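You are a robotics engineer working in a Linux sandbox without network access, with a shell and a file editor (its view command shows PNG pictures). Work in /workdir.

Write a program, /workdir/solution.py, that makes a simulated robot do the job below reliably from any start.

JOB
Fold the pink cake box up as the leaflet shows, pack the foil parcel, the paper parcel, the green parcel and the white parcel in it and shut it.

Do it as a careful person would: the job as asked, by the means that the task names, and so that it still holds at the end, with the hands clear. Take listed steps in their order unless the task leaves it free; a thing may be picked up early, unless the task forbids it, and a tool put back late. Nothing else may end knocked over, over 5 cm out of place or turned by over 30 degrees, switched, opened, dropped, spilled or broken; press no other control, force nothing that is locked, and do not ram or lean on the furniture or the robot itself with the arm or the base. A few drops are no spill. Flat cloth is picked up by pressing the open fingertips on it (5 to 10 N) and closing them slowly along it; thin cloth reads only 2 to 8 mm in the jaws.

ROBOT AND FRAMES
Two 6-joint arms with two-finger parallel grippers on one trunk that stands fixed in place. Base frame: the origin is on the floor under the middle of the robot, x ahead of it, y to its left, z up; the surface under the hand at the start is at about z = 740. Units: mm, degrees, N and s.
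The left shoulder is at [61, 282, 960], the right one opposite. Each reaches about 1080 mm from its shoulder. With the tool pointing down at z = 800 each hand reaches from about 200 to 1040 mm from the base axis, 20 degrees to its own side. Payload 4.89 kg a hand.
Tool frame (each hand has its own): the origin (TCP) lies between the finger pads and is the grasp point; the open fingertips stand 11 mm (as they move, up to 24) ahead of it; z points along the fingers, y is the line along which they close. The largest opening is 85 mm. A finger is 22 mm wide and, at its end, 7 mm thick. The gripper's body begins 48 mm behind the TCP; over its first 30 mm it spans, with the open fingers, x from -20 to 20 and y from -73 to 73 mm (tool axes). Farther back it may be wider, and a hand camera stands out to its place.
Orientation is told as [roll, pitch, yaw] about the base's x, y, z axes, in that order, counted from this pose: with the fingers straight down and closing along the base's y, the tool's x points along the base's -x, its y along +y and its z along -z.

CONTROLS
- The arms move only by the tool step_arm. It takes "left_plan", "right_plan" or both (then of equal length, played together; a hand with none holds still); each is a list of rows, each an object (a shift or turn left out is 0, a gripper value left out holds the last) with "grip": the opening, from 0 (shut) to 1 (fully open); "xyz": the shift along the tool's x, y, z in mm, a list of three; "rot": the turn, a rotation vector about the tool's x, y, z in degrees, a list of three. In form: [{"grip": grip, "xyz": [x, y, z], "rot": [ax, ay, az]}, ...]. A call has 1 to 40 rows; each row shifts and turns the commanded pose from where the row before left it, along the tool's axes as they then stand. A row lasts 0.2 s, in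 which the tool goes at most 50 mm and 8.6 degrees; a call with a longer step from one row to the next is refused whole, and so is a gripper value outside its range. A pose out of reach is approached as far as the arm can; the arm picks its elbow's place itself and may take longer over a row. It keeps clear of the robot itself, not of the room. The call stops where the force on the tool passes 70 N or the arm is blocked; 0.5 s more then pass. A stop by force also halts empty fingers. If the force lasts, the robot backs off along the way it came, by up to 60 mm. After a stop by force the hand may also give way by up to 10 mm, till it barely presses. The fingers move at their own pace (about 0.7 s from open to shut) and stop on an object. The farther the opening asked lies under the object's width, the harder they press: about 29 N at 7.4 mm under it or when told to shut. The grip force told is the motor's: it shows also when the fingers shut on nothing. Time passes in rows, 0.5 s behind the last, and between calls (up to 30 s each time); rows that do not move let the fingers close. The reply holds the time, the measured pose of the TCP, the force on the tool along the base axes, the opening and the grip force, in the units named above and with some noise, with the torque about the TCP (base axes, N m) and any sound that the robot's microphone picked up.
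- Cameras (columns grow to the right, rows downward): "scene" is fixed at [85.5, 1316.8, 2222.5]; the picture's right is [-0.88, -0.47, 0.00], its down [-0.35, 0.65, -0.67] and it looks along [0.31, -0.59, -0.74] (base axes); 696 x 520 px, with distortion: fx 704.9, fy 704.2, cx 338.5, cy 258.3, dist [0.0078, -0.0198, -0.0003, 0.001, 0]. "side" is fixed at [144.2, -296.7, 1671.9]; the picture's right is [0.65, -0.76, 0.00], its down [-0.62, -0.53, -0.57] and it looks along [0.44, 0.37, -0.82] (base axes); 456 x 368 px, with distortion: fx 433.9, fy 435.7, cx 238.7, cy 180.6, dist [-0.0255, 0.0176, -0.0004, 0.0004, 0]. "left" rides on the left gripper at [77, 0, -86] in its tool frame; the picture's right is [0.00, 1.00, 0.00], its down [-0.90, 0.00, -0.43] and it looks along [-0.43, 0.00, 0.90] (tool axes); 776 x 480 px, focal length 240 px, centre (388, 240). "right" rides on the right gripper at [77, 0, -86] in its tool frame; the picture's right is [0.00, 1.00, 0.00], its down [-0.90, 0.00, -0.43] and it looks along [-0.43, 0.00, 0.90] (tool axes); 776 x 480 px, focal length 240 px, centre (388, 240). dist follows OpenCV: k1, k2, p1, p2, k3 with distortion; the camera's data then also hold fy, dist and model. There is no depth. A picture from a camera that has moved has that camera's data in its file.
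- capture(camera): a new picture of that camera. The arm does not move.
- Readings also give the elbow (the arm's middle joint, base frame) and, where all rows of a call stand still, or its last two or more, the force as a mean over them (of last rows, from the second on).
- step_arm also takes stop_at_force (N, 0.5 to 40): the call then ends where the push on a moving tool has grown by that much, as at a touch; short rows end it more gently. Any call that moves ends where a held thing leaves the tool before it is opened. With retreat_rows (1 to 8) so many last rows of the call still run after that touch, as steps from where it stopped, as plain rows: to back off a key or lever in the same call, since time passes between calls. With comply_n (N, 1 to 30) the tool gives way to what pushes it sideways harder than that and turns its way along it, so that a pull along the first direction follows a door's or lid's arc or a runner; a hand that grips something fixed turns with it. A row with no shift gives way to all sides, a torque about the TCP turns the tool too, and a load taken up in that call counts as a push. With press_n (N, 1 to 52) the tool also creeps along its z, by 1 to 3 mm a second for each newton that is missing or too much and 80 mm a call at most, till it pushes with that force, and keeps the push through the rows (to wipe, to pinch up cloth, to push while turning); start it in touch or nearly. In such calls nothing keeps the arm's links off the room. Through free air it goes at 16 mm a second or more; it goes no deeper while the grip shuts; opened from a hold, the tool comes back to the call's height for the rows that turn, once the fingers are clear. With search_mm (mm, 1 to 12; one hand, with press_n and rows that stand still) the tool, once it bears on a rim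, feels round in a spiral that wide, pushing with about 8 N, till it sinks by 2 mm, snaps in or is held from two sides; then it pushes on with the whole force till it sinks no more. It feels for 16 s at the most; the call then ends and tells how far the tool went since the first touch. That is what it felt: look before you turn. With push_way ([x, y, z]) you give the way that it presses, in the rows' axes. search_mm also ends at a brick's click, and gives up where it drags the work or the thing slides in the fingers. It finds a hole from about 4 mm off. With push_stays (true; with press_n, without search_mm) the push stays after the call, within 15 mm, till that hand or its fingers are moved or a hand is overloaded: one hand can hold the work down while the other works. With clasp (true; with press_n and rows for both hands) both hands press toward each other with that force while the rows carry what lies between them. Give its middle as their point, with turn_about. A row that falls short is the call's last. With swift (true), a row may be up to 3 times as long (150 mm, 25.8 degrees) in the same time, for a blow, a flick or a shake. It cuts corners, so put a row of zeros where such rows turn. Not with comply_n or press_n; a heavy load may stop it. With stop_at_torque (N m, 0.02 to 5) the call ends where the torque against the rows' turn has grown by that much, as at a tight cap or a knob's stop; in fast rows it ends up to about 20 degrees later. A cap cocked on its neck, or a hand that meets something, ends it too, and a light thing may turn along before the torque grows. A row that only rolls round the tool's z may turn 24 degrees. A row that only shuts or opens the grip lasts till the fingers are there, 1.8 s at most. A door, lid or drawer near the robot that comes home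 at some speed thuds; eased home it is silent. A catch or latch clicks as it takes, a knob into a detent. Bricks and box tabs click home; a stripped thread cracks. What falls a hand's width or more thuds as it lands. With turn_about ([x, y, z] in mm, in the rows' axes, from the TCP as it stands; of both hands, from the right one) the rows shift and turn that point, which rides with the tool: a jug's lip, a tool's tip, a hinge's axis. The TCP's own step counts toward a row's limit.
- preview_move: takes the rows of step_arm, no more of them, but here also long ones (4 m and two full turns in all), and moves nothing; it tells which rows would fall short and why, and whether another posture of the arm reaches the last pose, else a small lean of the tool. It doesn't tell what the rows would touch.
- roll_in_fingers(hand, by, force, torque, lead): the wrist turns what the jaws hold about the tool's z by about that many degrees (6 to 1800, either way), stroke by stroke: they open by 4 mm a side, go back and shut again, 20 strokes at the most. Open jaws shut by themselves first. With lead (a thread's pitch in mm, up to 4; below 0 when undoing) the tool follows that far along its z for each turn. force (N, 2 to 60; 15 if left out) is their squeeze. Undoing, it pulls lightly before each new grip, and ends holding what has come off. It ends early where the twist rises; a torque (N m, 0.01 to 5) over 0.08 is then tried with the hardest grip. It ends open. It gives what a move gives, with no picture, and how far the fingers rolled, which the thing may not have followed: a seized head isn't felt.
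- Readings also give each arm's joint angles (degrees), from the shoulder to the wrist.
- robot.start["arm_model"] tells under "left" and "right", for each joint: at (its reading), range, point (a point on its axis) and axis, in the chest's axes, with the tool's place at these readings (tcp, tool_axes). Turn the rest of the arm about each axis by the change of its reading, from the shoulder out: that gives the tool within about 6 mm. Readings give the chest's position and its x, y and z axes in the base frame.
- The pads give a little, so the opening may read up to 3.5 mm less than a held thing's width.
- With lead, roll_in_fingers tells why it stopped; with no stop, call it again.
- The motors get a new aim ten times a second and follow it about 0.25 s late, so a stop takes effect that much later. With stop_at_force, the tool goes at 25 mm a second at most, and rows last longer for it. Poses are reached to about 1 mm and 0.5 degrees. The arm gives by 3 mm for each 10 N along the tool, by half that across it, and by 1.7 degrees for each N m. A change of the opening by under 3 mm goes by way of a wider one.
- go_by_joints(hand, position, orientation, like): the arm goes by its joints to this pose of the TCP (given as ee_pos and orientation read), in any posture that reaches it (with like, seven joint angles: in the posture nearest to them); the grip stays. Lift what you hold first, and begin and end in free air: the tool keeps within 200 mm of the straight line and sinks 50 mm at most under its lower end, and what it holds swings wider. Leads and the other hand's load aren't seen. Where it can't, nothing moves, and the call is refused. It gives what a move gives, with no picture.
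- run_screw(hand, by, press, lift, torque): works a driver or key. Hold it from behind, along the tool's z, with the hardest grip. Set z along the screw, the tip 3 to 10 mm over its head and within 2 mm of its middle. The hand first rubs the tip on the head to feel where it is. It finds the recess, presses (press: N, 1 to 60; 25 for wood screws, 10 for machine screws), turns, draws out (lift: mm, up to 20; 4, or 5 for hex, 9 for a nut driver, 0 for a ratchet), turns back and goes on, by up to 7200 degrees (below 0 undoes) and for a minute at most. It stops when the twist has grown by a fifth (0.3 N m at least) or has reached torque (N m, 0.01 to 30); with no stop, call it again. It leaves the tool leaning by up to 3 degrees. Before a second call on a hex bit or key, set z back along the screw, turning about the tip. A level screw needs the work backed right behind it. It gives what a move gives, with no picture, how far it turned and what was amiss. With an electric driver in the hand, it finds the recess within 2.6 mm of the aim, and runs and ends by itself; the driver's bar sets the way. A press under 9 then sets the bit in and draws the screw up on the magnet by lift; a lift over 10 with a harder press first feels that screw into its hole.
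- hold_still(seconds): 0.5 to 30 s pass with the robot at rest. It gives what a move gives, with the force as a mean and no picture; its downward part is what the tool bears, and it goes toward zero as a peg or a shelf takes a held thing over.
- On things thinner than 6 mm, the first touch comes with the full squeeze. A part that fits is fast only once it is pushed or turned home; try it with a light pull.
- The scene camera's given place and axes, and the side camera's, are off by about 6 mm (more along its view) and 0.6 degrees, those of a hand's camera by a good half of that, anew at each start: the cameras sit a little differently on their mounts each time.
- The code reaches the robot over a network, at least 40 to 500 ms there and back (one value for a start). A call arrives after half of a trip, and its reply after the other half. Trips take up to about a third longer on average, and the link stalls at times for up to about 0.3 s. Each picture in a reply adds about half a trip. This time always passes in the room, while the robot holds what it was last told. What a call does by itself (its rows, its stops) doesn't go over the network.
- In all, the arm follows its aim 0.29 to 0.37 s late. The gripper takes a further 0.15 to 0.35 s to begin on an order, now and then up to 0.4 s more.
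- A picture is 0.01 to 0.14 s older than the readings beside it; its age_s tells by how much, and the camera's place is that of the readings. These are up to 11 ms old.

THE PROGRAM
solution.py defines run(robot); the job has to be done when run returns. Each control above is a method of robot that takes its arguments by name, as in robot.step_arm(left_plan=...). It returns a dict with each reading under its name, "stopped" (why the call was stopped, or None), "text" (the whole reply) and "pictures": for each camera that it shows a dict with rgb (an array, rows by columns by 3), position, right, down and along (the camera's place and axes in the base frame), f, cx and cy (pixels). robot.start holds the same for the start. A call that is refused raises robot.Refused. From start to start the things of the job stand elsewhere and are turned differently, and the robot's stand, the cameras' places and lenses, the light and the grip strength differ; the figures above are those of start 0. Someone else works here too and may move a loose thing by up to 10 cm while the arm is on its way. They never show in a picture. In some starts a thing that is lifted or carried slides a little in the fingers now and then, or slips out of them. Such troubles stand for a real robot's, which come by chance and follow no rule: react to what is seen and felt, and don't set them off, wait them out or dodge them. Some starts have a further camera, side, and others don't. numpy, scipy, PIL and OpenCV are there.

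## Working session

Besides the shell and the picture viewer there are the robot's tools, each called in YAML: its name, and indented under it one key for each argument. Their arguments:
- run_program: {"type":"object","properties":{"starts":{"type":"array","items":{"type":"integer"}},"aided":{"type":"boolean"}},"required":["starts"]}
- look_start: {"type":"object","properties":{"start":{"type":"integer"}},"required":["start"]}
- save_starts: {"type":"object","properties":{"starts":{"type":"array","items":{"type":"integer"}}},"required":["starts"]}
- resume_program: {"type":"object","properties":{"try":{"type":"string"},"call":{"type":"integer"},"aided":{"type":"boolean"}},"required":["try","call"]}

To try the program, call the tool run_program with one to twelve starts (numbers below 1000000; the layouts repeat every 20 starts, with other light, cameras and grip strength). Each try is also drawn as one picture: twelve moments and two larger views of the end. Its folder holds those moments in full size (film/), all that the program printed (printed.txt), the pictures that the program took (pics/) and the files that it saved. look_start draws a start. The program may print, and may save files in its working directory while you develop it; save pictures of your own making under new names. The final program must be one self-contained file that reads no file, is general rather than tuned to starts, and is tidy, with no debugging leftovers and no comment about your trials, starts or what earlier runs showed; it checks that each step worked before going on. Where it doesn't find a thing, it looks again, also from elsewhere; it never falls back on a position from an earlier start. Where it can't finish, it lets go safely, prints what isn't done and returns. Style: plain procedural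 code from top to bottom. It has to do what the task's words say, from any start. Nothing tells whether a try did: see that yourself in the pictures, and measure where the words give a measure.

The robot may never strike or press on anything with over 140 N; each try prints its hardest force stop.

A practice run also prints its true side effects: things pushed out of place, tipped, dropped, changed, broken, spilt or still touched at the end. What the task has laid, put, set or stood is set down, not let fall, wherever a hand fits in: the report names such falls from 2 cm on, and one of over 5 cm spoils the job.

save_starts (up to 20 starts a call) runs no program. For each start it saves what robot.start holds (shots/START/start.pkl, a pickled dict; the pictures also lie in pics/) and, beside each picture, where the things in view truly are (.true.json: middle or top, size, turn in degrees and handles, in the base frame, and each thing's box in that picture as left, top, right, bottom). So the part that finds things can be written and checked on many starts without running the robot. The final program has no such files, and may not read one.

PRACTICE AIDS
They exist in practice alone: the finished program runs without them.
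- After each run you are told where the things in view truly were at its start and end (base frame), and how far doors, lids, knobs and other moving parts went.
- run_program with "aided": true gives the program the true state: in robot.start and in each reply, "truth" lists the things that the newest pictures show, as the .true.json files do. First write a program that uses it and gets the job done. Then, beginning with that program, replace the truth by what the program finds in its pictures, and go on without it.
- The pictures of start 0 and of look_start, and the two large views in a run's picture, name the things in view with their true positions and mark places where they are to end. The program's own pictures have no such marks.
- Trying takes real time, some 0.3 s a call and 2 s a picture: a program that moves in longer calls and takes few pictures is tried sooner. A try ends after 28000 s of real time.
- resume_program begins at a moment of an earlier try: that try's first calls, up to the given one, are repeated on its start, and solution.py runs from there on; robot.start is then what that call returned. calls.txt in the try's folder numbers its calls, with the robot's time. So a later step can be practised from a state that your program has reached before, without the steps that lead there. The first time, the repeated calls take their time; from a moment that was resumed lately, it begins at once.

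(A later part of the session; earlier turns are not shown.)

```bash
cd /workdir && sed -n 1,520p solution.py
```

```text
"""Folds the pink cake box, packs the four parcels and shuts it.

Box frame: the origin lies on the table under the middle of the box's floor, u points
toward the lid, v to the left of that and z up. A side is +1 (left) or -1 (right).
"""
import contextlib
import re
from types import SimpleNamespace

import cv2
import numpy as np
from scipy.ndimage import map_coordinates
from scipy.optimize import least_squares, minimize
from scipy.spatial.transform import Rotation

TABLE = 740.0
UP = np.array([0.0, 0.0, 1.0])
DOWNWARD = np.diag([-1.0, 1.0, -1.0])
HAND = {1: 'left', -1: 'right'}
EAR_IN = 65

S = SimpleNamespace()


class Trouble(Exception):
    """A step went wrong, and may be tried again."""


class GiveUp(Exception):
    """The job cannot be finished."""


# ---------------------------------------------------------------- geometry

def vec(*parts):
    return np.array(parts, float)


def sin(degrees):
    return np.sin(np.radians(degrees))


def cos(degrees):
    return np.cos(np.radians(degrees))


def unit(v):
    return v / np.linalg.norm(v)


def turn(axis, degrees):
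    x, y, z = unit(vec(*axis))
    k = np.array([[0, -z, y], [z, 0, -x], [-y, x, 0]])
    return np.eye(3) + sin(degrees) * k + (1 - cos(degrees)) * k @ k


def wrap(angle, period=360):
    return (angle + period / 2) % period - period / 2


def on_table(place, points):
    """Base-frame points from those in the frame of a thing that lies at (x, y, angle)."""
    return np.asarray(points, float) @ turn(UP, place[2]).T + vec(place[0], place[1], TABLE)


def in_frame(place, points):
    return (np.asarray(points, float) - vec(place[0], place[1], TABLE)) @ turn(UP, place[2])


# ---------------------------------------------------------------- the card

def cut_blank():
    """The panels as they lie flat: name -> (parent, point on the crease, outward way, outline)."""
    def mirrored(half):
        return half + [(u, -v) for u, v in reversed(half)]

    panels = {
        'floor': (None, None, None, mirrored([(-66, 105.8), (66, 105.8)])),
        'front wall': ('floor', (-66, 0), (-1, 0), mirrored([(-118, 0.1), (-121, 8), (-129, 11), (-129, 103.5), (-66, 103.5)])),
        'back wall': ('floor', (66, 0), (1, 0), mirrored([(66, 103.5), (130, 103.5)])),
        'lid': ('back wall', (130, 0), (1, 0), mirrored([(130, 97.5), (259.6, 97.5)])),
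        'flap': ('lid', (259.6, 0), (1, 0), mirrored([(259.6, 94), (301, 94), (310, 91.6), (316.6, 85), (319, 76)])),
    }
    ear = [(67.5, 103.5), (128, 103.5), (128, 140), (112, 165.5), (67.5, 165.5)]
    wing = [(133, 97.5), (134, 107.5), (139, 118), (147, 127.5), (168, 142.5), (188, 155), (237, 155), (257, 97.5)]
    for s, side in HAND.items():
        for name, parent, crease, outline in (
                ('front ear', 'front wall', 103.5, [(-u, v) for u, v in ear]),
                ('back ear', 'back wall', 103.5, ear),
                ('outer wall', 'floor', 105.8, [(-66, 105.8), (66, 105.8), (66, 169.7), (-66, 169.7)]),
                ('wall top', side + ' outer wall', 169.7, [(-64, 169.7), (64, 169.7), (64, 174.6), (-64, 174.6)]),
                ('inner wall', side + ' wall top', 174.6, [(-62, 174.6), (62, 174.6), (60, 237.5), (-60, 237.5)]),
                ('wing', 'lid', 97.5, wing)):
            panels[f'{side} {name}'] = (parent, (0, s * crease), (0, s), [(u, s * v) for u, v in outline])
    return panels


PANELS = cut_blank()
OUTLINES = {name: np.array([(u, v, 0.9) for u, v in panel[3]]) for name, panel in PANELS.items()}


def folded(folds, points=OUTLINES):
    """Where the panels' points come to lie, in the box frame, with the creases at these angles."""
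    frames = {'floor': (np.eye(3), np.zeros(3))}
    for name, (parent, crease, outward, _) in PANELS.items():
        if parent:
            axes, shift = frames[parent]
            bend = turn((outward[1], -outward[0], 0), folds.get(name, 0))
            pivot = vec(*crease, 0.9)
            frames[name] = (axes @ bend, shift + axes @ (pivot - bend @ pivot))
    return {name: p @ frames[name][0].T + frames[name][1] for name, p in points.items()}


def along_outline(corners, step):
    """Points along a closed outline."""
    points = []
    for a, b in zip(corners, np.roll(corners, -1, axis=0)):
        count = max(1, int(np.linalg.norm(b - a) / step))
        points += [a + (b - a) * (k + 0.5) / count for k in range(count)]
    return np.array(points)


RIMS = {name: along_outline(outline, 5) for name, outline in OUTLINES.items()}


# ---------------------------------------------------------------- moving the hands
# A pose is (TCP, tool axes, opening in mm or None), in the base frame.

def tool(yaw=0, to_u=0, to_v=0):
    """Tool axes with the fingers down, turned by yaw, the hand then leaning toward +u and +v."""
    lean = np.hypot(to_u, to_v)
    return (turn((-to_v, to_u, 0), lean) if lean else np.eye(3)) @ turn(UP, yaw) @ DOWNWARD


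def pointing(fingers, camera_side):
    z = unit(fingers)
    x = unit(camera_side - z * (camera_side @ z))
    return np.array([x, np.cross(z, x), z]).T


def tips(opening):
    """How far the fingertips stand ahead of the TCP."""
    return np.interp(opening, [0, 20, 40, 60, 85], [24, 23.3, 21.3, 17.8, 11])


def pose(tip, axes, opening=None, ahead=24, place=None):
    """The pose that brings the fingertips to a point, with point and axes in the box frame."""
    place = S.place if place is None else place
    axes = turn(UP, place[2]) @ axes
    return on_table(place, tip) - axes[:, 2] * ahead, axes, opening


def shifted(old, shift=(0, 0, 0), opening=None):
    return old[0] + turn(UP, S.place[2]) @ vec(*shift), old[1], opening


def backed(old, distance, opening=None):
    return old[0] - old[1][:, 2] * distance, old[1], opening


def lifted(old, height):
    return vec(*old[0][:2], max(old[0][2], TABLE + height)), old[1], old[2]


def measured(hand):
    axes = Rotation.from_euler('xyz', S.reply[hand + '_orientation'], degrees=True).as_matrix() @ DOWNWARD
    return vec(*S.reply[hand + '_ee_pos']), axes, None


def opening_of(hand):
    return S.reply[hand + '_width']


def tip_of(hand):
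    position, axes, _ = measured(hand)
    return in_frame(S.place, position + axes[:, 2] * tips(opening_of(hand)))


def split(start, way, speed, spin):
    steps = []
    for old, new in zip([start] + way, way):
        twist = Rotation.from_matrix(old[1].T @ new[1]).as_rotvec(degrees=True)
        count = int(np.ceil(max(1, np.linalg.norm(new[0] - old[0]) / speed, np.linalg.norm(twist) / spin) - 0.001))
        for part in np.arange(1, count + 1) / count:
            axes = old[1] @ Rotation.from_rotvec(twist * part, degrees=True).as_matrix()
            steps.append((old[0] + (new[0] - old[0]) * part, axes, new[2]))
    return steps


def rows_for(hand, steps):
    rows = []
    for old, new in zip([S.aim[hand]] + steps, steps):
        rows.append({'xyz': (old[1].T @ (new[0] - old[0])).tolist(),
                     'rot': Rotation.from_matrix(old[1].T @ new[1]).as_rotvec(degrees=True).tolist()})
        if new[2] is not None:
            rows[-1]['grip'] = float(np.clip(new[2] / 85, 0, 1))
    return rows


def note(reply):
    S.reply = reply
    S.clicks += sum(line.count('click') for line in reply['text'].splitlines() if 'heard' in line)


def track_aim(hand, steps, jolt):
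    """Rows start from the commanded pose, which cannot be read and which touches shift. A Kalman filter keeps track of it."""
    def spread(mm, degrees):
        return np.diag(np.repeat([mm, degrees], 3) ** 2)

    position, axes, _ = measured(hand)
    before, last = ([S.aim[hand]] + steps)[-2:]
    carry = np.eye(6)
    carry[:3, 3:] = np.radians(np.cross(np.eye(3), last[0] - S.aim[hand][0]).T)
    doubt = carry @ S.doubt[hand] @ carry.T + spread(*jolt)
    load = np.linalg.norm(S.reply[hand + '_wrist_force'])
    noise = spread(0.5 + 0.04 * np.linalg.norm(last[0] - before[0]) + 0.5 * load, 0.25 + 0.05 * load)
    gain = doubt @ np.linalg.inv(doubt + noise)
    fix = gain @ np.r_[position - last[0], Rotation.from_matrix(axes @ last[1].T).as_rotvec(degrees=True)]
    S.doubt[hand] = doubt - gain @ doubt
    S.aim[hand] = last[0] + fix[:3], Rotation.from_rotvec(fix[3:], degrees=True).as_matrix() @ last[1], None


def send(steps, **options):
    """One call of step_arm. Tells why the call ended early, if it did."""
    try:
        note(S.robot.step_arm(**{hand + '_plan': rows_for(hand, steps[hand]) for hand in steps}, **options))
    except S.robot.Refused as refusal:
        raise Trouble(f'a move was refused ({refusal})')
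    text = S.reply['text']
    stop = 'out of reach' if 'out of reach' in text else 'touch' if 'as much as was asked' in text else S.reply['stopped']
    for hand, way in steps.items():
        here = measured(hand)
        if stop == 'touch':
            track_aim(hand, [min(split(S.aim[hand], way, 0.25, 0.25), key=lambda step: np.linalg.norm(step[0] - here[0]))], (1, 0.5))
        elif stop:
            track_aim(hand, [here] * 2, (4, 1))
        elif 'press_n' in options:
            track_aim(hand, [(here[0], way[-1][1])] * 2, (6, 0.3))
        else:
            track_aim(hand, way, (0.1, 0.02))
    return stop


def move(hand, way, speed=45, spin=8, carrying=False, **options):
    """Takes a hand through poses, by so many mm and degrees a row. Tells whether a touch ended it."""
    S.pressing.discard(hand)
    while way:
        steps = split(S.aim[hand], way, speed, spin)
        sent, way = steps[:40], steps[40:]
        stop = send({hand: sent}, **options)
        if stop == 'touch':
            return True
        if stop and 'held thing left' in S.reply['text'] and not carrying:
            way = steps[int(re.search(r'stopped in row (\d+)', S.reply['text'])[1]) - 1:]
        elif stop:
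            raise Trouble(f'the {hand} hand was stopped: {stop}')
    return False


def press(hand, direction, force, way=None, speed=3, **options):
    """Pushes along a direction of the box frame, standing still or through some poses."""
    push_way = S.aim[hand][1].T @ turn(UP, S.place[2]) @ direction
    move(hand, way or [S.aim[hand]] * 4, speed, press_n=force, push_way=push_way.tolist(), **options)
    if options.get('push_stays'):
        S.pressing.add(hand)


def grip(hand, opening):
    move(hand, [shifted(S.aim[hand], opening=opening)] * 4)


def wait(seconds):
    note(S.robot.hold_still(seconds=seconds))


def reach(hand, goal, height, speed=45):
    """Up to a height over the table, across, and down to a pose."""
    move(hand, [lifted(S.aim[hand], height), lifted(goal, height), goal], speed)


def hold_down(hand, spot, axes, force, opening=0, slide=0):
    """Pins a thing to the table; the push stays while the other hand works. The hand may come down a little farther along u."""
    def at(height, along=0):
        return pose((spot[0] + along, spot[1], low + height), axes, opening, tips(opening))

    low = 11 * np.sqrt(1 - axes[2, 2] ** 2)
    reach(hand, at(10, slide), 150)
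    if slide:
        move(hand, [at(8)], speed=5)
    if not move(hand, [at(-6)], speed=1, stop_at_force=3) or tip_of(hand)[2] > low + 9:
        raise Trouble('the fingers did not come down where they should')
    press(hand, -UP, force, push_stays=True)


def back_off(hand, distance=80):
    """Lets go of any card and draws the fingers out the way that they point."""
    if 1 < opening_of(hand) < 15:
        move(hand, [shifted(S.aim[hand], opening=28)] * 4, stop_at_force=40)
    move(hand, [backed(S.aim[hand], distance)], speed=25)


def let_go():
    for hand in sorted(HAND.values(), key=lambda hand: hand in S.pressing):
        if S.aim[hand][0][2] < TABLE + 200 or 1 < opening_of(hand) < 15:
            try:
                back_off(hand)
            except Trouble as trouble:
                print(f'While letting go: {trouble}')


def one_by_one(goals):
    """Takes the hands to their poses in turn. Arms that stand in each other's way first step aside."""
    for _ in range(3):
        with contextlib.suppress(Trouble):
            for hand, goal in goals.items():
                reach(hand, goal, 300)
            return
        for s, hand in HAND.items():
            with contextlib.suppress(Trouble):
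                move(hand, [(S.aim[hand][0] + vec(0, s * 100, 0), S.aim[hand][1], None)], speed=20)
    raise Trouble('the arms are blocked')


def travel(goals):
    """Both hands go high over the table to their poses, or else to their resting places; at once if they can."""
    resting = {hand: (vec(440, 240 + s * 420, TABLE + 360), DOWNWARD, 85) for s, hand in HAND.items() if hand not in goals}
    targets = {**resting, **goals}
    ways = {hand: [S.aim[hand]] * 4 * (hand in goals) + [lifted(S.aim[hand], 300), lifted(goal, 300), goal, goal] for hand, goal in targets.items()}
    while ways:
        steps = {hand: split(S.aim[hand], way, 48, 8.4) for hand, way in ways.items()}
        count = min(40, max(map(len, steps.values())))
        if send({hand: (way + way[-1:] * count)[:count] for hand, way in steps.items()}):
            return one_by_one(targets)
        ways = {hand: way[count:] for hand, way in steps.items() if way[count:]}


# ---------------------------------------------------------------- pictures

# Half of the open gripper as its own camera sees it: pixels from the middle column, and rows.
OPEN_GRIPPER = [(0, 392), (85, 392), (76, 330), (76, 272), (108, 272), (166, 330), (258, 350), (380, 480)]


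def make_view(hand, picture):
    """A hand camera's picture, with the maps that the fits below work on."""
    rgb = cv2.GaussianBlur(picture['rgb'].astype(np.float32), (0, 0), 0.7) + 8
    red, green, blue = rgb.transpose(2, 0, 1)
    tint = (red - green) / (red + green) - 0.7 * np.maximum((green - blue) / (green + blue), -0.03)
    # In glare the red channel clips, and the card looks paler.
    least = np.interp(red, [245, 262], [0.095, 0.04])
    pink = cv2.morphologyEx((tint > least).astype(np.uint8), cv2.MORPH_CLOSE, np.ones((3, 3), np.uint8))
    hidden = np.ones_like(pink)
    hidden[3:-3, 3:-3] = 0
    cv2.fillPoly(hidden, [np.array([(picture['cx'] + s * dx, y) for s in (-1, 1) for dx, y in OPEN_GRIPPER[::s]], np.int32)], 1)
    depth = cv2.distanceTransform(1 - pink, cv2.DIST_L2, 5) - cv2.distanceTransform(pink, cv2.DIST_L2, 5) + pink - 0.5
    return SimpleNamespace(
        hand=hand, rgb=rgb, shade=np.log(rgb).transpose(2, 0, 1).copy(), pink=pink, hidden=hidden, depth=cv2.GaussianBlur(depth, (0, 0), 0.8),
        votes=(2.0 * pink - 1).astype(np.float32) * (1 - hidden),
        position=vec(*picture['position']), axes=np.array([picture[k] for k in ('right', 'down', 'along')], float).T,
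        f=picture['f'], centre=vec(picture['cx'], picture['cy']))


def camera_of(view, mount=None):
    """The camera's place and axes, with the error of its mount taken out."""
    mount = S.mount[view.hand] if mount is None else mount
    return view.position + view.axes @ mount[:3], view.axes @ Rotation.from_rotvec(mount[3:], degrees=True).as_matrix()


def to_pixels(view, points, mount=None):
    position, axes = camera_of(view, mount)
    p = (points - position) @ axes
    return p[..., :2] / np.maximum(p[..., 2:], 10) * view.f + view.centre


def to_plane(view, pixels, z):
    position, axes = camera_of(view)
    rays = np.c_[(pixels - view.centre) / view.f, np.ones(len(pixels))] @ axes.T
    return position + rays * ((z - position[2]) / np.minimum(rays[:, 2], -0.05))[:, None]


def sample(image, pixels, outside=0.0):
    return map_coordinates(image, pixels.T[::-1], order=1, cval=outside, output=float)


def draw_box(view, place, folds):
    mask = np.zeros(view.pink.shape, np.uint8)
    for outline in folded(folds).values():
        cv2.fillPoly(mask, [np.round(to_pixels(view, on_table(place, outline)) * 8).astype(np.int32)], 1, shift=3)
    return mask


def pink_covered(views, place, folds):
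    """Pink pixels less others under the box, as it would show."""
    return sum(cv2.sumElems(view.votes * draw_box(view, place, folds))[0] for view in views)


def skyline(view, place, folds):
    """For each panel, the points of its rim that lie on the box's visible outline."""
    inner = cv2.erode(draw_box(view, place, folds), np.ones((5, 5), np.uint8))
    points = {}
    for name, rim in folded(folds, RIMS).items():
        pixels = to_pixels(view, on_table(place, rim))
        points[name] = RIMS[name][(sample(inner, pixels) < 0.2) & (sample(view.hidden, pixels, 1) < 0.1)]
    return points


def fit_outline(views, place, folds, loose=(), mounts=()):
    """Draws the box's outline onto the pictures. The creases and camera mounts named may give too.

    Returns the place, the folds, the mounts and the share of the outline that was found."""
    def unpack(x):
        bent = dict(folds, **dict(zip(loose, x[3:])))
        moved = dict(S.mount, **dict(zip(mounts, x[3 + len(loose):].reshape(-1, 6))))
        return x[:3], bent, moved

    def misses(x):
        at, bent, moved = unpack(x)
        gaps = []
        for view, points in zip(views, skylines):
            rim = on_table(at, np.vstack(list(folded(bent, points).values())))
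            gaps.append(sample(view.depth, to_pixels(view, rim, moved[view.hand]), 30))
        return np.concatenate(gaps)

    def cost(x):
        gaps = misses(x)
        return np.r_[np.sign(gaps) * reach * np.sqrt(np.log1p((gaps / reach) ** 2)), (x - first) / spread]

    first = x = np.concatenate([place, [folds.get(name, 0) for name in loose]] + [S.mount[hand] for hand in mounts])
    spread = np.array([50, 50, 20] + [4] * len(loose) + [1.5, 1.5, 1.5, 0.15, 0.15, 0.15] * len(mounts))
    for reach in (6, 2.5, 1):
        skylines = [skyline(view, *unpack(x)[:2]) for view in views]
        x = x + least_squares(lambda d: cost(x + d), np.zeros(len(x)), diff_step=None, max_nfev=15).x
    gaps = misses(x)
    return (*unpack(x), np.sum(abs(gaps) < 2) / max(len(gaps), 60))


def search_box(view, folds):
    """The best place for the box over the greatest pink patch on the table, or None."""
    count, blobs, stats, middles = cv2.connectedComponentsWithStats(cv2.morphologyEx(view.pink, cv2.MORPH_OPEN, np.ones((7, 7), np.uint8)))
    best = (0, None)
    for blob in np.argsort(-stats[1:, cv2.CC_STAT_AREA])[:2] + 1:
        middle = to_plane(view, np.argwhere(blobs == blob)[::7, ::-1], TABLE).mean(axis=0)
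        for angle in range(-180, 180, 10):
            place = vec(*middle[:2], angle)
            for _ in range(2):
                shown = np.argwhere(draw_box(view, place, folds)[::3, ::3] > view.hidden[::3, ::3]) * 3
                if len(shown):
                    place[:2] += (middle - to_plane(view, shown[:, ::-1], TABLE).mean(axis=0))[:2]
            best = max(best, (pink_covered([view], place, folds), place), key=lambda found: found[0])
    return best[1]


# ---------------------------------------------------------------- room on the table

CELL = 4
CELLS = np.stack(np.meshgrid(np.arange(160, 1040, CELL), np.arange(-400, 800, CELL), TABLE, indexing='ij'), axis=-1)[:, :, 0]


def map_table(views):
    """The table's front edge as a line, and for each cell how far off the nearest other thing stands."""
    marked, seen = np.zeros((2, *CELLS.shape[:2]))
    for view in views:
        shade = np.log(cv2.GaussianBlur(view.rgb, (0, 0), 1))
        slope = np.hypot(*np.gradient(shade, axis=(0, 1))).max(axis=2)
        unseen = view.hidden | cv2.dilate(draw_box(view, S.place, S.folds) & view.pink, np.ones((9, 9), np.uint8))
        pixels = to_pixels(view, CELLS.reshape(-1, 3))
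        shown = sample(unseen, pixels, 1).reshape(seen.shape) < 0.1
        rough = shown & (sample(slope, pixels).reshape(seen.shape) > 0.03)
        marked += shown * cv2.dilate(rough.astype(np.uint8), np.ones((3, 3), np.uint8))
        seen += shown
    blocked = marked > 0.7 * seen

    x, y = CELLS[..., 0], CELLS[..., 1]
    lines = [(slant, x0) for slant in np.arange(-0.12, 0.13, 0.01) for x0 in range(170, 430, CELL)]
    front = max(lines, key=lambda line: np.sum(marked[blocked & (abs(x - np.polyval(line, y)) < CELL)] - 1))
    blocked &= x > np.polyval(front, y) + 16
    _, blobs, stats, _ = cv2.connectedComponentsWithStats(blocked.astype(np.uint8))
    blocked &= stats[blobs, cv2.CC_STAT_AREA] > 40
    return front, CELL * cv2.distanceTransform((~blocked).astype(np.uint8), cv2.DIST_L2, 5)


def find_cover(views):
    """Where something lies on the flat blank, or None."""
    points = on_table(S.place, np.vstack([0.85 * rim + 0.15 * rim.mean(axis=0) for rim in RIMS.values()]))
    bare = np.any([sample(view.votes, to_pixels(view, points)) > 0 for view in views], axis=0)
    return points[~bare].mean(axis=0) if np.sum(~bare) > 3 else None


def crowding(place, points):
    """How hard these points of the box frame come up against other things."""
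    cells = (on_table(place, points) - CELLS[0, 0])[:, :2] / CELL
    return np.sum(np.maximum(0, 14 - sample(S.room, cells[:, ::-1])) ** 2) / 10


def footprint(*hand_spots):
    rim = np.vstack(list(folded(S.folds, RIMS).values()))
    return np.vstack([rim[rim[:, 2] < 45]] + [[(u + du, v + dv, 0) for du in range(-20, 21, 5) for dv in (-10, 0)] for u, v in hand_spots])


def free_place(wish, points):
    """The place nearest to the wished one where these points of the box frame have room."""
    wish = vec(max(wish[0], np.polyval(S.front, wish[1]) + 95), *wish[1:])
    offsets = [vec(dx, dy, da) for dx in range(-20, 21, 10) for dy in range(-80, 81, 10) for da in range(-10, 11, 5)]
    return wish + min(offsets, key=lambda d: crowding(wish + d, points) + np.linalg.norm(d * (2, 1, 4)))


def free_route(start, goal):
    """Places from here to there, bowed as far as it takes to get the card past other things."""
    def route(bow):
        def middle(place):
            return np.r_[on_table(place, (70, 0, 0))[:2], place[2]]
        line = [middle(start) + k * (middle(goal) - middle(start)) + bow * min(1, 4 * k, 4 - 4 * k) for k in np.linspace(0, 1, 25)]
        return [np.r_[on_table(place, (-70, 0, 0))[:2], place[2]] for place in line]

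    points = footprint()
    bows = [vec(dx, dy, 0) for dx in range(-100, 61, 20) for dy in range(-60, 61, 15)]
    return route(min(bows, key=lambda bow: np.mean([crowding(place, points) for place in route(bow)]) + np.linalg.norm(bow) / 3))


# ---------------------------------------------------------------- looking at the box
```

```bash
cd /workdir && cat src/e_look.py src/g_pack.py
```

```text
# ---------------------------------------------------------------- looking at the box

def snap(hand):
    return make_view(hand, S.robot.capture(camera=hand)['pictures'][hand])


def view_from(hand, x, y, height, yaw):
    """A picture taken with the hand's camera at this height over a point of the table."""
    axes = tool(yaw)
    travel({hand: (vec(x, y, TABLE + height) - axes @ vec(77, 0, -86), axes, 85)})
    return snap(hand)


def wide_views(offset):
    return [view_from('right', x + offset, y, 490, yaw) for x, y, yaw in ((430, 0, 0), (540, 0, 90), (660, 100, 170))]


def find_box(views, folds):
    guesses = [guess for guess in (search_box(view, folds) for view in views) if guess is not None]
    return max(guesses, key=lambda guess: pink_covered(views, guess, folds), default=None)


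def survey():
    """Finds the flat blank, and by it the errors of the camera mounts; then maps the table."""
    for offset in (0, 60, -40):
        views = wide_views(offset)
        place = find_box(views, S.folds)
        if place is None:
            continue
        x, y, _ = on_table(place, (70, 0, 0))
        views += [view_from('left', x - 110, y, 470, 0), view_from('left', min(x, 560), y + 110, 450, -90)]
        travel({})
        place, _, mount, share = fit_outline(views, place, S.folds, mounts=('left', 'right'))
        if share > 0.55:
            S.place, S.mount = vec(*place[:2], wrap(place[2] - 45) + 45), mount
            S.front, S.room = map_table(views)
            S.cover = find_cover(views)
            return
    raise GiveUp('the flat box was not found')


def measure_box(views, place, folds, creases):
    """Tries every angle for the creases in doubt, then fits the whole outline."""
    def merit(name, angle):
        return pink_covered(views, place, {**folds, name: angle}) - abs(angle - expected[name])

    expected = dict(folds)
    loose = [name for name in ('front wall', 'back wall', 'lid', 'flap', 'left outer wall', 'right outer wall') if folds[name]]
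    for _ in range(2):
        place, folds, _, _ = fit_outline(views, place, folds, loose)
        for name in creases:
            folds[name] = max([folds[name], *range(-60 if name == 'lid' else -30 if 'ear' in name else 0, 121, 6)], key=lambda angle: merit(name, angle))
    place, folds, _, share = fit_outline(views, place, folds, sorted({*loose, *creases}))
    return place, folds, share


def look(creases=()):
    """Finds the box anew, first where it should be, and measures the creases named. It may also be as it was seen last."""
    def best_fit(places):
        fits = [measure_box(views, place, folds, creases) for place, folds in zip(places, shapes) if place is not None]
        merits = [pink_covered(views, place, folds) * (0.97 if k else 1) for k, (place, folds, _) in enumerate(fits)]
        return fits[np.argmax(merits)] if fits else (None, None, 0)

    x, y, _ = on_table(S.place, (30, 0, 0))
    views = [view_from('left', x - 30, y, 400, 0), view_from('right', x, y - 190, 370, 90)]
    shapes = [S.folds] + [S.seen_folds] * (S.seen_folds != S.folds)
    place, folds, share = best_fit([S.place] * 2)
    for offset in (0, 60):
        if share < 0.6:
            views += wide_views(offset)
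            place, folds, share = best_fit([find_box(views, folds) for folds in shapes])
    if share < 0.5:
        raise GiveUp('the box was not found again')
    S.place, S.folds, S.seen_folds = vec(*place[:2], wrap(place[2] - 45) + 45), folds, dict(folds)
    travel({})


# ---------------------------------------------------------------- parcels

# A parcel's length and width, and the heights of its bottom and top. One that has slipped may stand on edge or lie on another.
LYING, ON_EDGE, ON_TOP = vec(90, 35, 3, 24), vec(90, 21, 3, 38), vec(90, 35, 24, 45)
ALIKE = {'foil': 'white', 'white': 'foil'}


def outline_contrast(view, place, size, gap=1.5):
    """How well a block at this place stands out, from 0 to 1, by the pixels at a gap inside and outside its outline."""
    corners = [(u * size[0], v * size[1], z) for u in (-0.5, 0.5) for v in (-0.5, 0.5) for z in size[2:]]
    pixels = to_pixels(view, on_table(place, corners))
    hull = pixels[cv2.convexHull(pixels.astype(np.float32), returnPoints=False)[:, 0]]
    sides = np.roll(hull, -1, axis=0) - hull
    lengths = np.linalg.norm(sides, axis=1)
    points = (hull + sides * np.linspace(0.1, 0.9, 12)[:, None, None]).reshape(-1, 2)
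    normals = np.tile(sides[:, ::-1] * (gap, -gap) / lengths[:, None], (12, 1))
    steps = [sample(plane, points + normals) - sample(plane, points - normals) for plane in view.shade]
    contrast = np.tanh(np.abs(steps).max(axis=0) / (0.2 * gap))
    return np.average(contrast * (1 - sample(view.hidden, points, 1)), weights=np.tile(lengths, 12))


def wrapping(view, place, size):
    """Which parcel this is, if any, by how its ends differ from the cream of a label; and that cream, if its own label shows."""
    def colours(along, across):
        patch = np.array([(u, v * size[1], size[3]) for u in along for v in np.linspace(-across, across, 11)])
        return np.array([sample(plane, to_pixels(view, on_table(place, patch))) for plane in view.shade])

    label = colours(range(-20, 21), 0.2)
    cream = np.median(label[:, label[1] >= np.median(label[1])], axis=1)
    labelled = cream[1] - np.percentile(label[1], 5) > 0.12 and -0.06 < cream[1] - cream[2] < 0.34 and abs(cream[0] - cream[1]) < 0.17 and cream[1] > 4.4
    ends = [colours(along, 0.27) for along in (range(-39, -29), range(30, 40))]
    red, green, blue = np.median(np.hstack(ends), axis=1) - (cream if labelled else S.cream)
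    crinkles = np.mean([np.ptp(np.percentile(end[1], (10, 90))) for end in ends])
    hues = np.diff(np.hstack(ends), axis=0)
    name = 'unknown' if labelled else None
    if np.ptp(np.percentile(hues, (15, 85), axis=1), axis=0).max() < 0.16:
        if green - red > 0.12 and green - blue > 0.05:
            name = 'green'
        elif red - green > 0.1 and green - blue > 0.1:
            name = 'paper'
        elif abs(red - green) < 0.12 and green - blue < 0.02 and green > -0.9:
            name = 'foil' if crinkles + max(0, -green) * (0.5 if labelled else 0.2) > 0.15 else 'white'
    return name, cream if labelled else None


def block_guesses(view, middle, span, size):
    """Where within a span of a point four edges show that would fit a block's top: (how well, place)."""
    def side_pair(edges, blur, apart, axis):
        edges = cv2.dilate(cv2.blur(edges, blur), np.ones((3, 3)))
        return np.roll(edges, int(apart / 4), axis) * np.roll(edges, -int(apart / 4), axis)

    ticks = np.arange(-span - 50, span + 50, 2.0)
    grid = np.stack(np.meshgrid(ticks, ticks, size[3], indexing='ij'), axis=-1)[:, :, 0]
    guesses = []
    for angle in range(0, 180, 6):
        points = on_table((*middle[:2], angle), grid)
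        pixels = to_pixels(view, points).astype(np.float32)
        shown = cv2.remap(view.hidden, pixels, None, cv2.INTER_NEAREST, borderValue=1) == 0
        top = np.array([cv2.remap(plane, pixels, None, cv2.INTER_LINEAR) for plane in view.shade])
        ends, flanks = (np.tanh(np.abs(change).max(axis=0) / 0.12) * shown for change in np.gradient(top, axis=(1, 2)))
        fit = (side_pair(flanks, (1, 40), size[1], 1) * side_pair(ends, (int(size[1] * 0.4), 1), size[0], 0)) ** 0.25
        best = (fit > 0.5) & (fit == cv2.dilate(fit, np.ones((11, 11)))) & (np.linalg.norm(grid[..., :2], axis=2) < span)
        guesses += [(fit[i, j], vec(*points[i, j, :2], angle)) for i, j in np.argwhere(best)]
    return guesses


def fit_blocks(view, middle, span, sizes):
    """The likeliest guesses for blocks of these sizes, each drawn onto its outline."""
    guesses = [(fit - 0.1 * (size is ON_EDGE), place, size) for size in sizes for fit, place in block_guesses(view, middle, span, size)]
    tried, blocks = [], []
    for _, place, size in sorted(guesses, key=lambda guess: -guess[0]):
        if len(tried) < 14 and all(np.linalg.norm((place - other)[:2]) > 22 for other in tried):
            tried.append(place)
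            fit = minimize(lambda at: -outline_contrast(view, at, size), place, method='Nelder-Mead',
                           options={'initial_simplex': place + 3 * np.r_[[np.zeros(3)], np.eye(3)], 'xatol': 0.2, 'fatol': 1})
            name, cream = wrapping(view, fit.x, size)
            merit = -fit.fun - 0.25 * (cream is None) - 0.1 * (name == 'unknown') - 0.1 * (size is ON_TOP)
            blocks.append(SimpleNamespace(name=name, place=fit.x, size=size, merit=merit, cream=cream))
    return blocks


def find_parcels(view, middle, span, close=False):
    """The parcels that show within a span of a point, the clearest first. Only a close picture tells one that lies on another."""
    blocks = fit_blocks(view, middle, span, [LYING, ON_EDGE]) + fit_blocks(view, middle, span, [ON_TOP] * close)
    found = []
    for block in sorted(blocks, key=lambda block: -block.merit):
        if block.name and block.merit > 0.5 and not any(overlap(block, other) for other in found):
            found.append(block)
    if found and found[0].merit > 0.9:
        S.cream = found[0].cream
    return found


def overlap(parcel, other):
    spine = [(u, 0, 0) for u in range(-28, 29, 7)]
    return np.linalg.norm(on_table(parcel.place, spine)[:, None] - on_table(other.place, spine), axis=2).min() < 22


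def apart(parcel, other):
    return np.linalg.norm((parcel.place - other.place)[:2])


def lengthwise(parcel):
    return vec(cos(parcel.place[2]), sin(parcel.place[2]), 0)


def spot_in_box(parcel):
    """Its u, v and angle."""
    return np.r_[in_frame(S.place, (*parcel.place[:2], 0))[:2], wrap(parcel.place[2] - S.place[2], 180)]


def look_into_box():
    """Notes the box's place and the spots of the parcels in it."""
    look(['lid'])
    x, y, _ = on_table(S.place, (-10, 0, 0))
    spots = map(spot_in_box, find_parcels(view_from('right', x, y, 310, S.place[2]), S.place, 110))
    S.packed = [spot for spot in spots if abs(spot[0]) < 55 and abs(spot[1]) < 90]


def packed_between(low, high):
    return [spot for spot in S.packed if low < spot[1] < high]


def over_parcel(parcel, height, opening=None):
    return vec(*parcel.place[:2], TABLE + parcel.size[2] + height + 19), tool(wrap(parcel.place[2] - 30, 180) + 30), opening


def hover_over(name, stowed):
    """Finds a parcel, other than those stowed, and holds the open hand over it till a close picture shows it lying there.

    Foil and white paper can pass for each other, from afar above all."""
    def find(view, middle, span, names, close=False):
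        parcels = find_parcels(view, middle, span, close)
        loose = [parcel for parcel in parcels if all(np.linalg.norm((spot_in_box(parcel) - spot)[:2]) > 15 for spot in stowed)]
        return sorted((parcel for parcel in loose if parcel.name in names), key=lambda parcel: 0.1 * (parcel.name != name) - parcel.merit)

    def close_look(parcel, names):
        for _ in range(3):
            reach('right', over_parcel(parcel, 110, 85), 200)
            seen = min(find(snap('right'), parcel.place, 120, names, True), key=lambda seen: apart(seen, parcel), default=None)
            if not seen or apart(seen, parcel) < 15 and seen.merit > 0.65:
                return seen
            parcel = seen

    alike = [name, ALIKE.get(name)]
    lookouts = [(530, -150, 0), (560, -260, 90), (400, -200, 0), (640, -120, 0)]
    lookouts.insert(0 if len(S.packed) > len(stowed) else 2, (*on_table(S.place, (0, -70, 0))[:2], 90))
    for count, (x, y, yaw) in enumerate(lookouts):
        view = view_from('right', x, y, 400, yaw)
        for parcel in find(view, to_plane(view, vec(388, 165)[None], TABLE)[0], 270, alike)[:3]:
            parcel = close_look(parcel, [name] if name == 'foil' and count < 2 else alike)
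            if parcel:
                return parcel
    raise Trouble(f'the {name} parcel was not found')


def off_centre(parcel):
    """How far along its length the parcel lies from the middle of the jaws that have shut on it."""
    view = snap('right')
    return max(range(-46, 47, 2), key=lambda shift: outline_contrast(view, parcel.place + lengthwise(parcel) * shift, parcel.size, 6))


def lower_to(lowest):
    """Tells whether the parcel in the jaws came all the way down."""
    move('right', [lowest], speed=1.5, stop_at_force=3, carrying=True)
    return tip_of('right')[2] < 20


def release(width):
    grip('right', width + 5)
    move('right', [lifted(S.aim['right'], 140)], speed=20)


def shove(parcel, toward):
    """A shut finger pushes a parcel lengthwise, the way nearer to a direction, as far as the tray's rim. Tells which way."""
    def behind(distance, height):
        position, axes, _ = over_parcel(parcel, height + 2)
        return position - way * distance, axes, 0

    way = lengthwise(parcel) * np.copysign(1, lengthwise(parcel) @ toward)
    reach('right', behind(65, 55), 140, speed=25)
    if not move('right', [behind(65, 14)], speed=5, stop_at_force=4):
        move('right', [behind(22, 14)], speed=3, stop_at_force=2)
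    move('right', [lifted(S.aim['right'], 140)], speed=20)
    return way


def make_way(parcel):
    """Pushes a parcel and the neighbour that lies in the fingers' way past each other."""
    fingers = on_table(parcel.place, [(0, v, 0) for v in (-30, 30)])
    for other in find_parcels(snap('right'), parcel.place, 120, True):
        gap = np.max(np.abs(in_frame(other.place, fingers) / other.size[:3])[:, :2], axis=1).min()
        if apart(other, parcel) > 8 and gap < 0.7:
            shove(other, -shove(parcel, (parcel.place - other.place) * (1, 1, 0)))
            return


def grasp(parcel):
    """Tells whether the jaws have shut on the parcel's middle. If not, they come up again."""
    width = parcel.size[1]
    move('right', [over_parcel(parcel, 45, width + 16)], speed=20)
    if not move('right', [over_parcel(parcel, 8)], speed=5, stop_at_force=4) or tip_of('right')[2] < parcel.size[2] + 13:
        grip('right', width - 5)
        if abs(opening_of('right') - width) < 3 and abs(off_centre(parcel)) <= 8:
            return True
    release(width + 11)
    return False


def take(name, stowed):
    """Grips a parcel. If that fails though the parcel has not been moved, something is in the fingers' way."""
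    missed = None
    for _ in range(6):
        parcel = hover_over(name, stowed)
        if missed and apart(parcel, missed) < 6:
            make_way(parcel)
            missed = None
        elif grasp(parcel):
            return parcel
        else:
            missed = parcel
    raise Trouble('the fingers did not get round the parcel')


def pack(name, seat, stowed):
    """Carries a parcel in over the front part of the side wall, clear of the lid's wing, and sets it down at v = seat."""
    def in_box(u, v, height):
        return pose((u, v, height), tool(), ahead=22)

    parcel, S.set_down = take(name, stowed), None
    width = parcel.size[1]
    way = [over_parcel(parcel, 95), in_box(-12, -170, 95), in_box(-5, seat, 93)]
    try:
        move('right', [over_parcel(parcel, 45)], speed=10, carrying=True)
        move('right', way + [in_box(2, seat, 38)], speed=30, carrying=True)
        if not lower_to(in_box(4, seat, 0)):
            raise Trouble('the parcel came down on something')
    except Trouble:
        if abs(opening_of('right') - width) < 3:
            u, v, _ = tip_of('right')
            way_back = way[::-1] if abs(u) < 66 and abs(v) < 160 else way[:1]
            move('right', [lifted(S.aim['right'], 115), *way_back, over_parcel(parcel, 30)], speed=25)
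            lower_to(over_parcel(parcel, 0))
            release(width)
        raise
    release(width)
    S.set_down = name


def finger_into_box(u, v):
    reach('right', pose((u, v, 35), tool(), 0), 140, speed=25)
    if move('right', [pose((u, v, 6), tool())], speed=5, stop_at_force=4):
        raise Trouble('the fingers came down on something')


def spread_pair():
    """Opening fingers push the first two parcels out toward the side walls, leaving room there for the lid's wings."""
    u, v, _ = np.mean(S.packed, axis=0) if len(S.packed) == 2 else (4, 0, 0)
    finger_into_box(u, v)
    move('right', [pose((u, np.interp(opening, [0, 77], [v, 1.5]), 6), tool(), opening, tips(opening)) for opening in range(7, 78, 5)])
    move('right', [pose((u, 1.5, 12), tool(), 68, 15), pose((u, 1.5, 130), tool())], speed=20)


def nudge_third():
    """A shut finger pushes the third parcel up to the first, to make room for the last."""
    u, v, _ = packed_between(-50, 30)[0]
    finger_into_box(u, v - 35)
    move('right', [pose((u, 7.5, 6), tool())], speed=3, stop_at_force=8)
    move('right', [pose((u, 2, 10), tool()), pose((u, 2, 140), tool())], speed=20)
```

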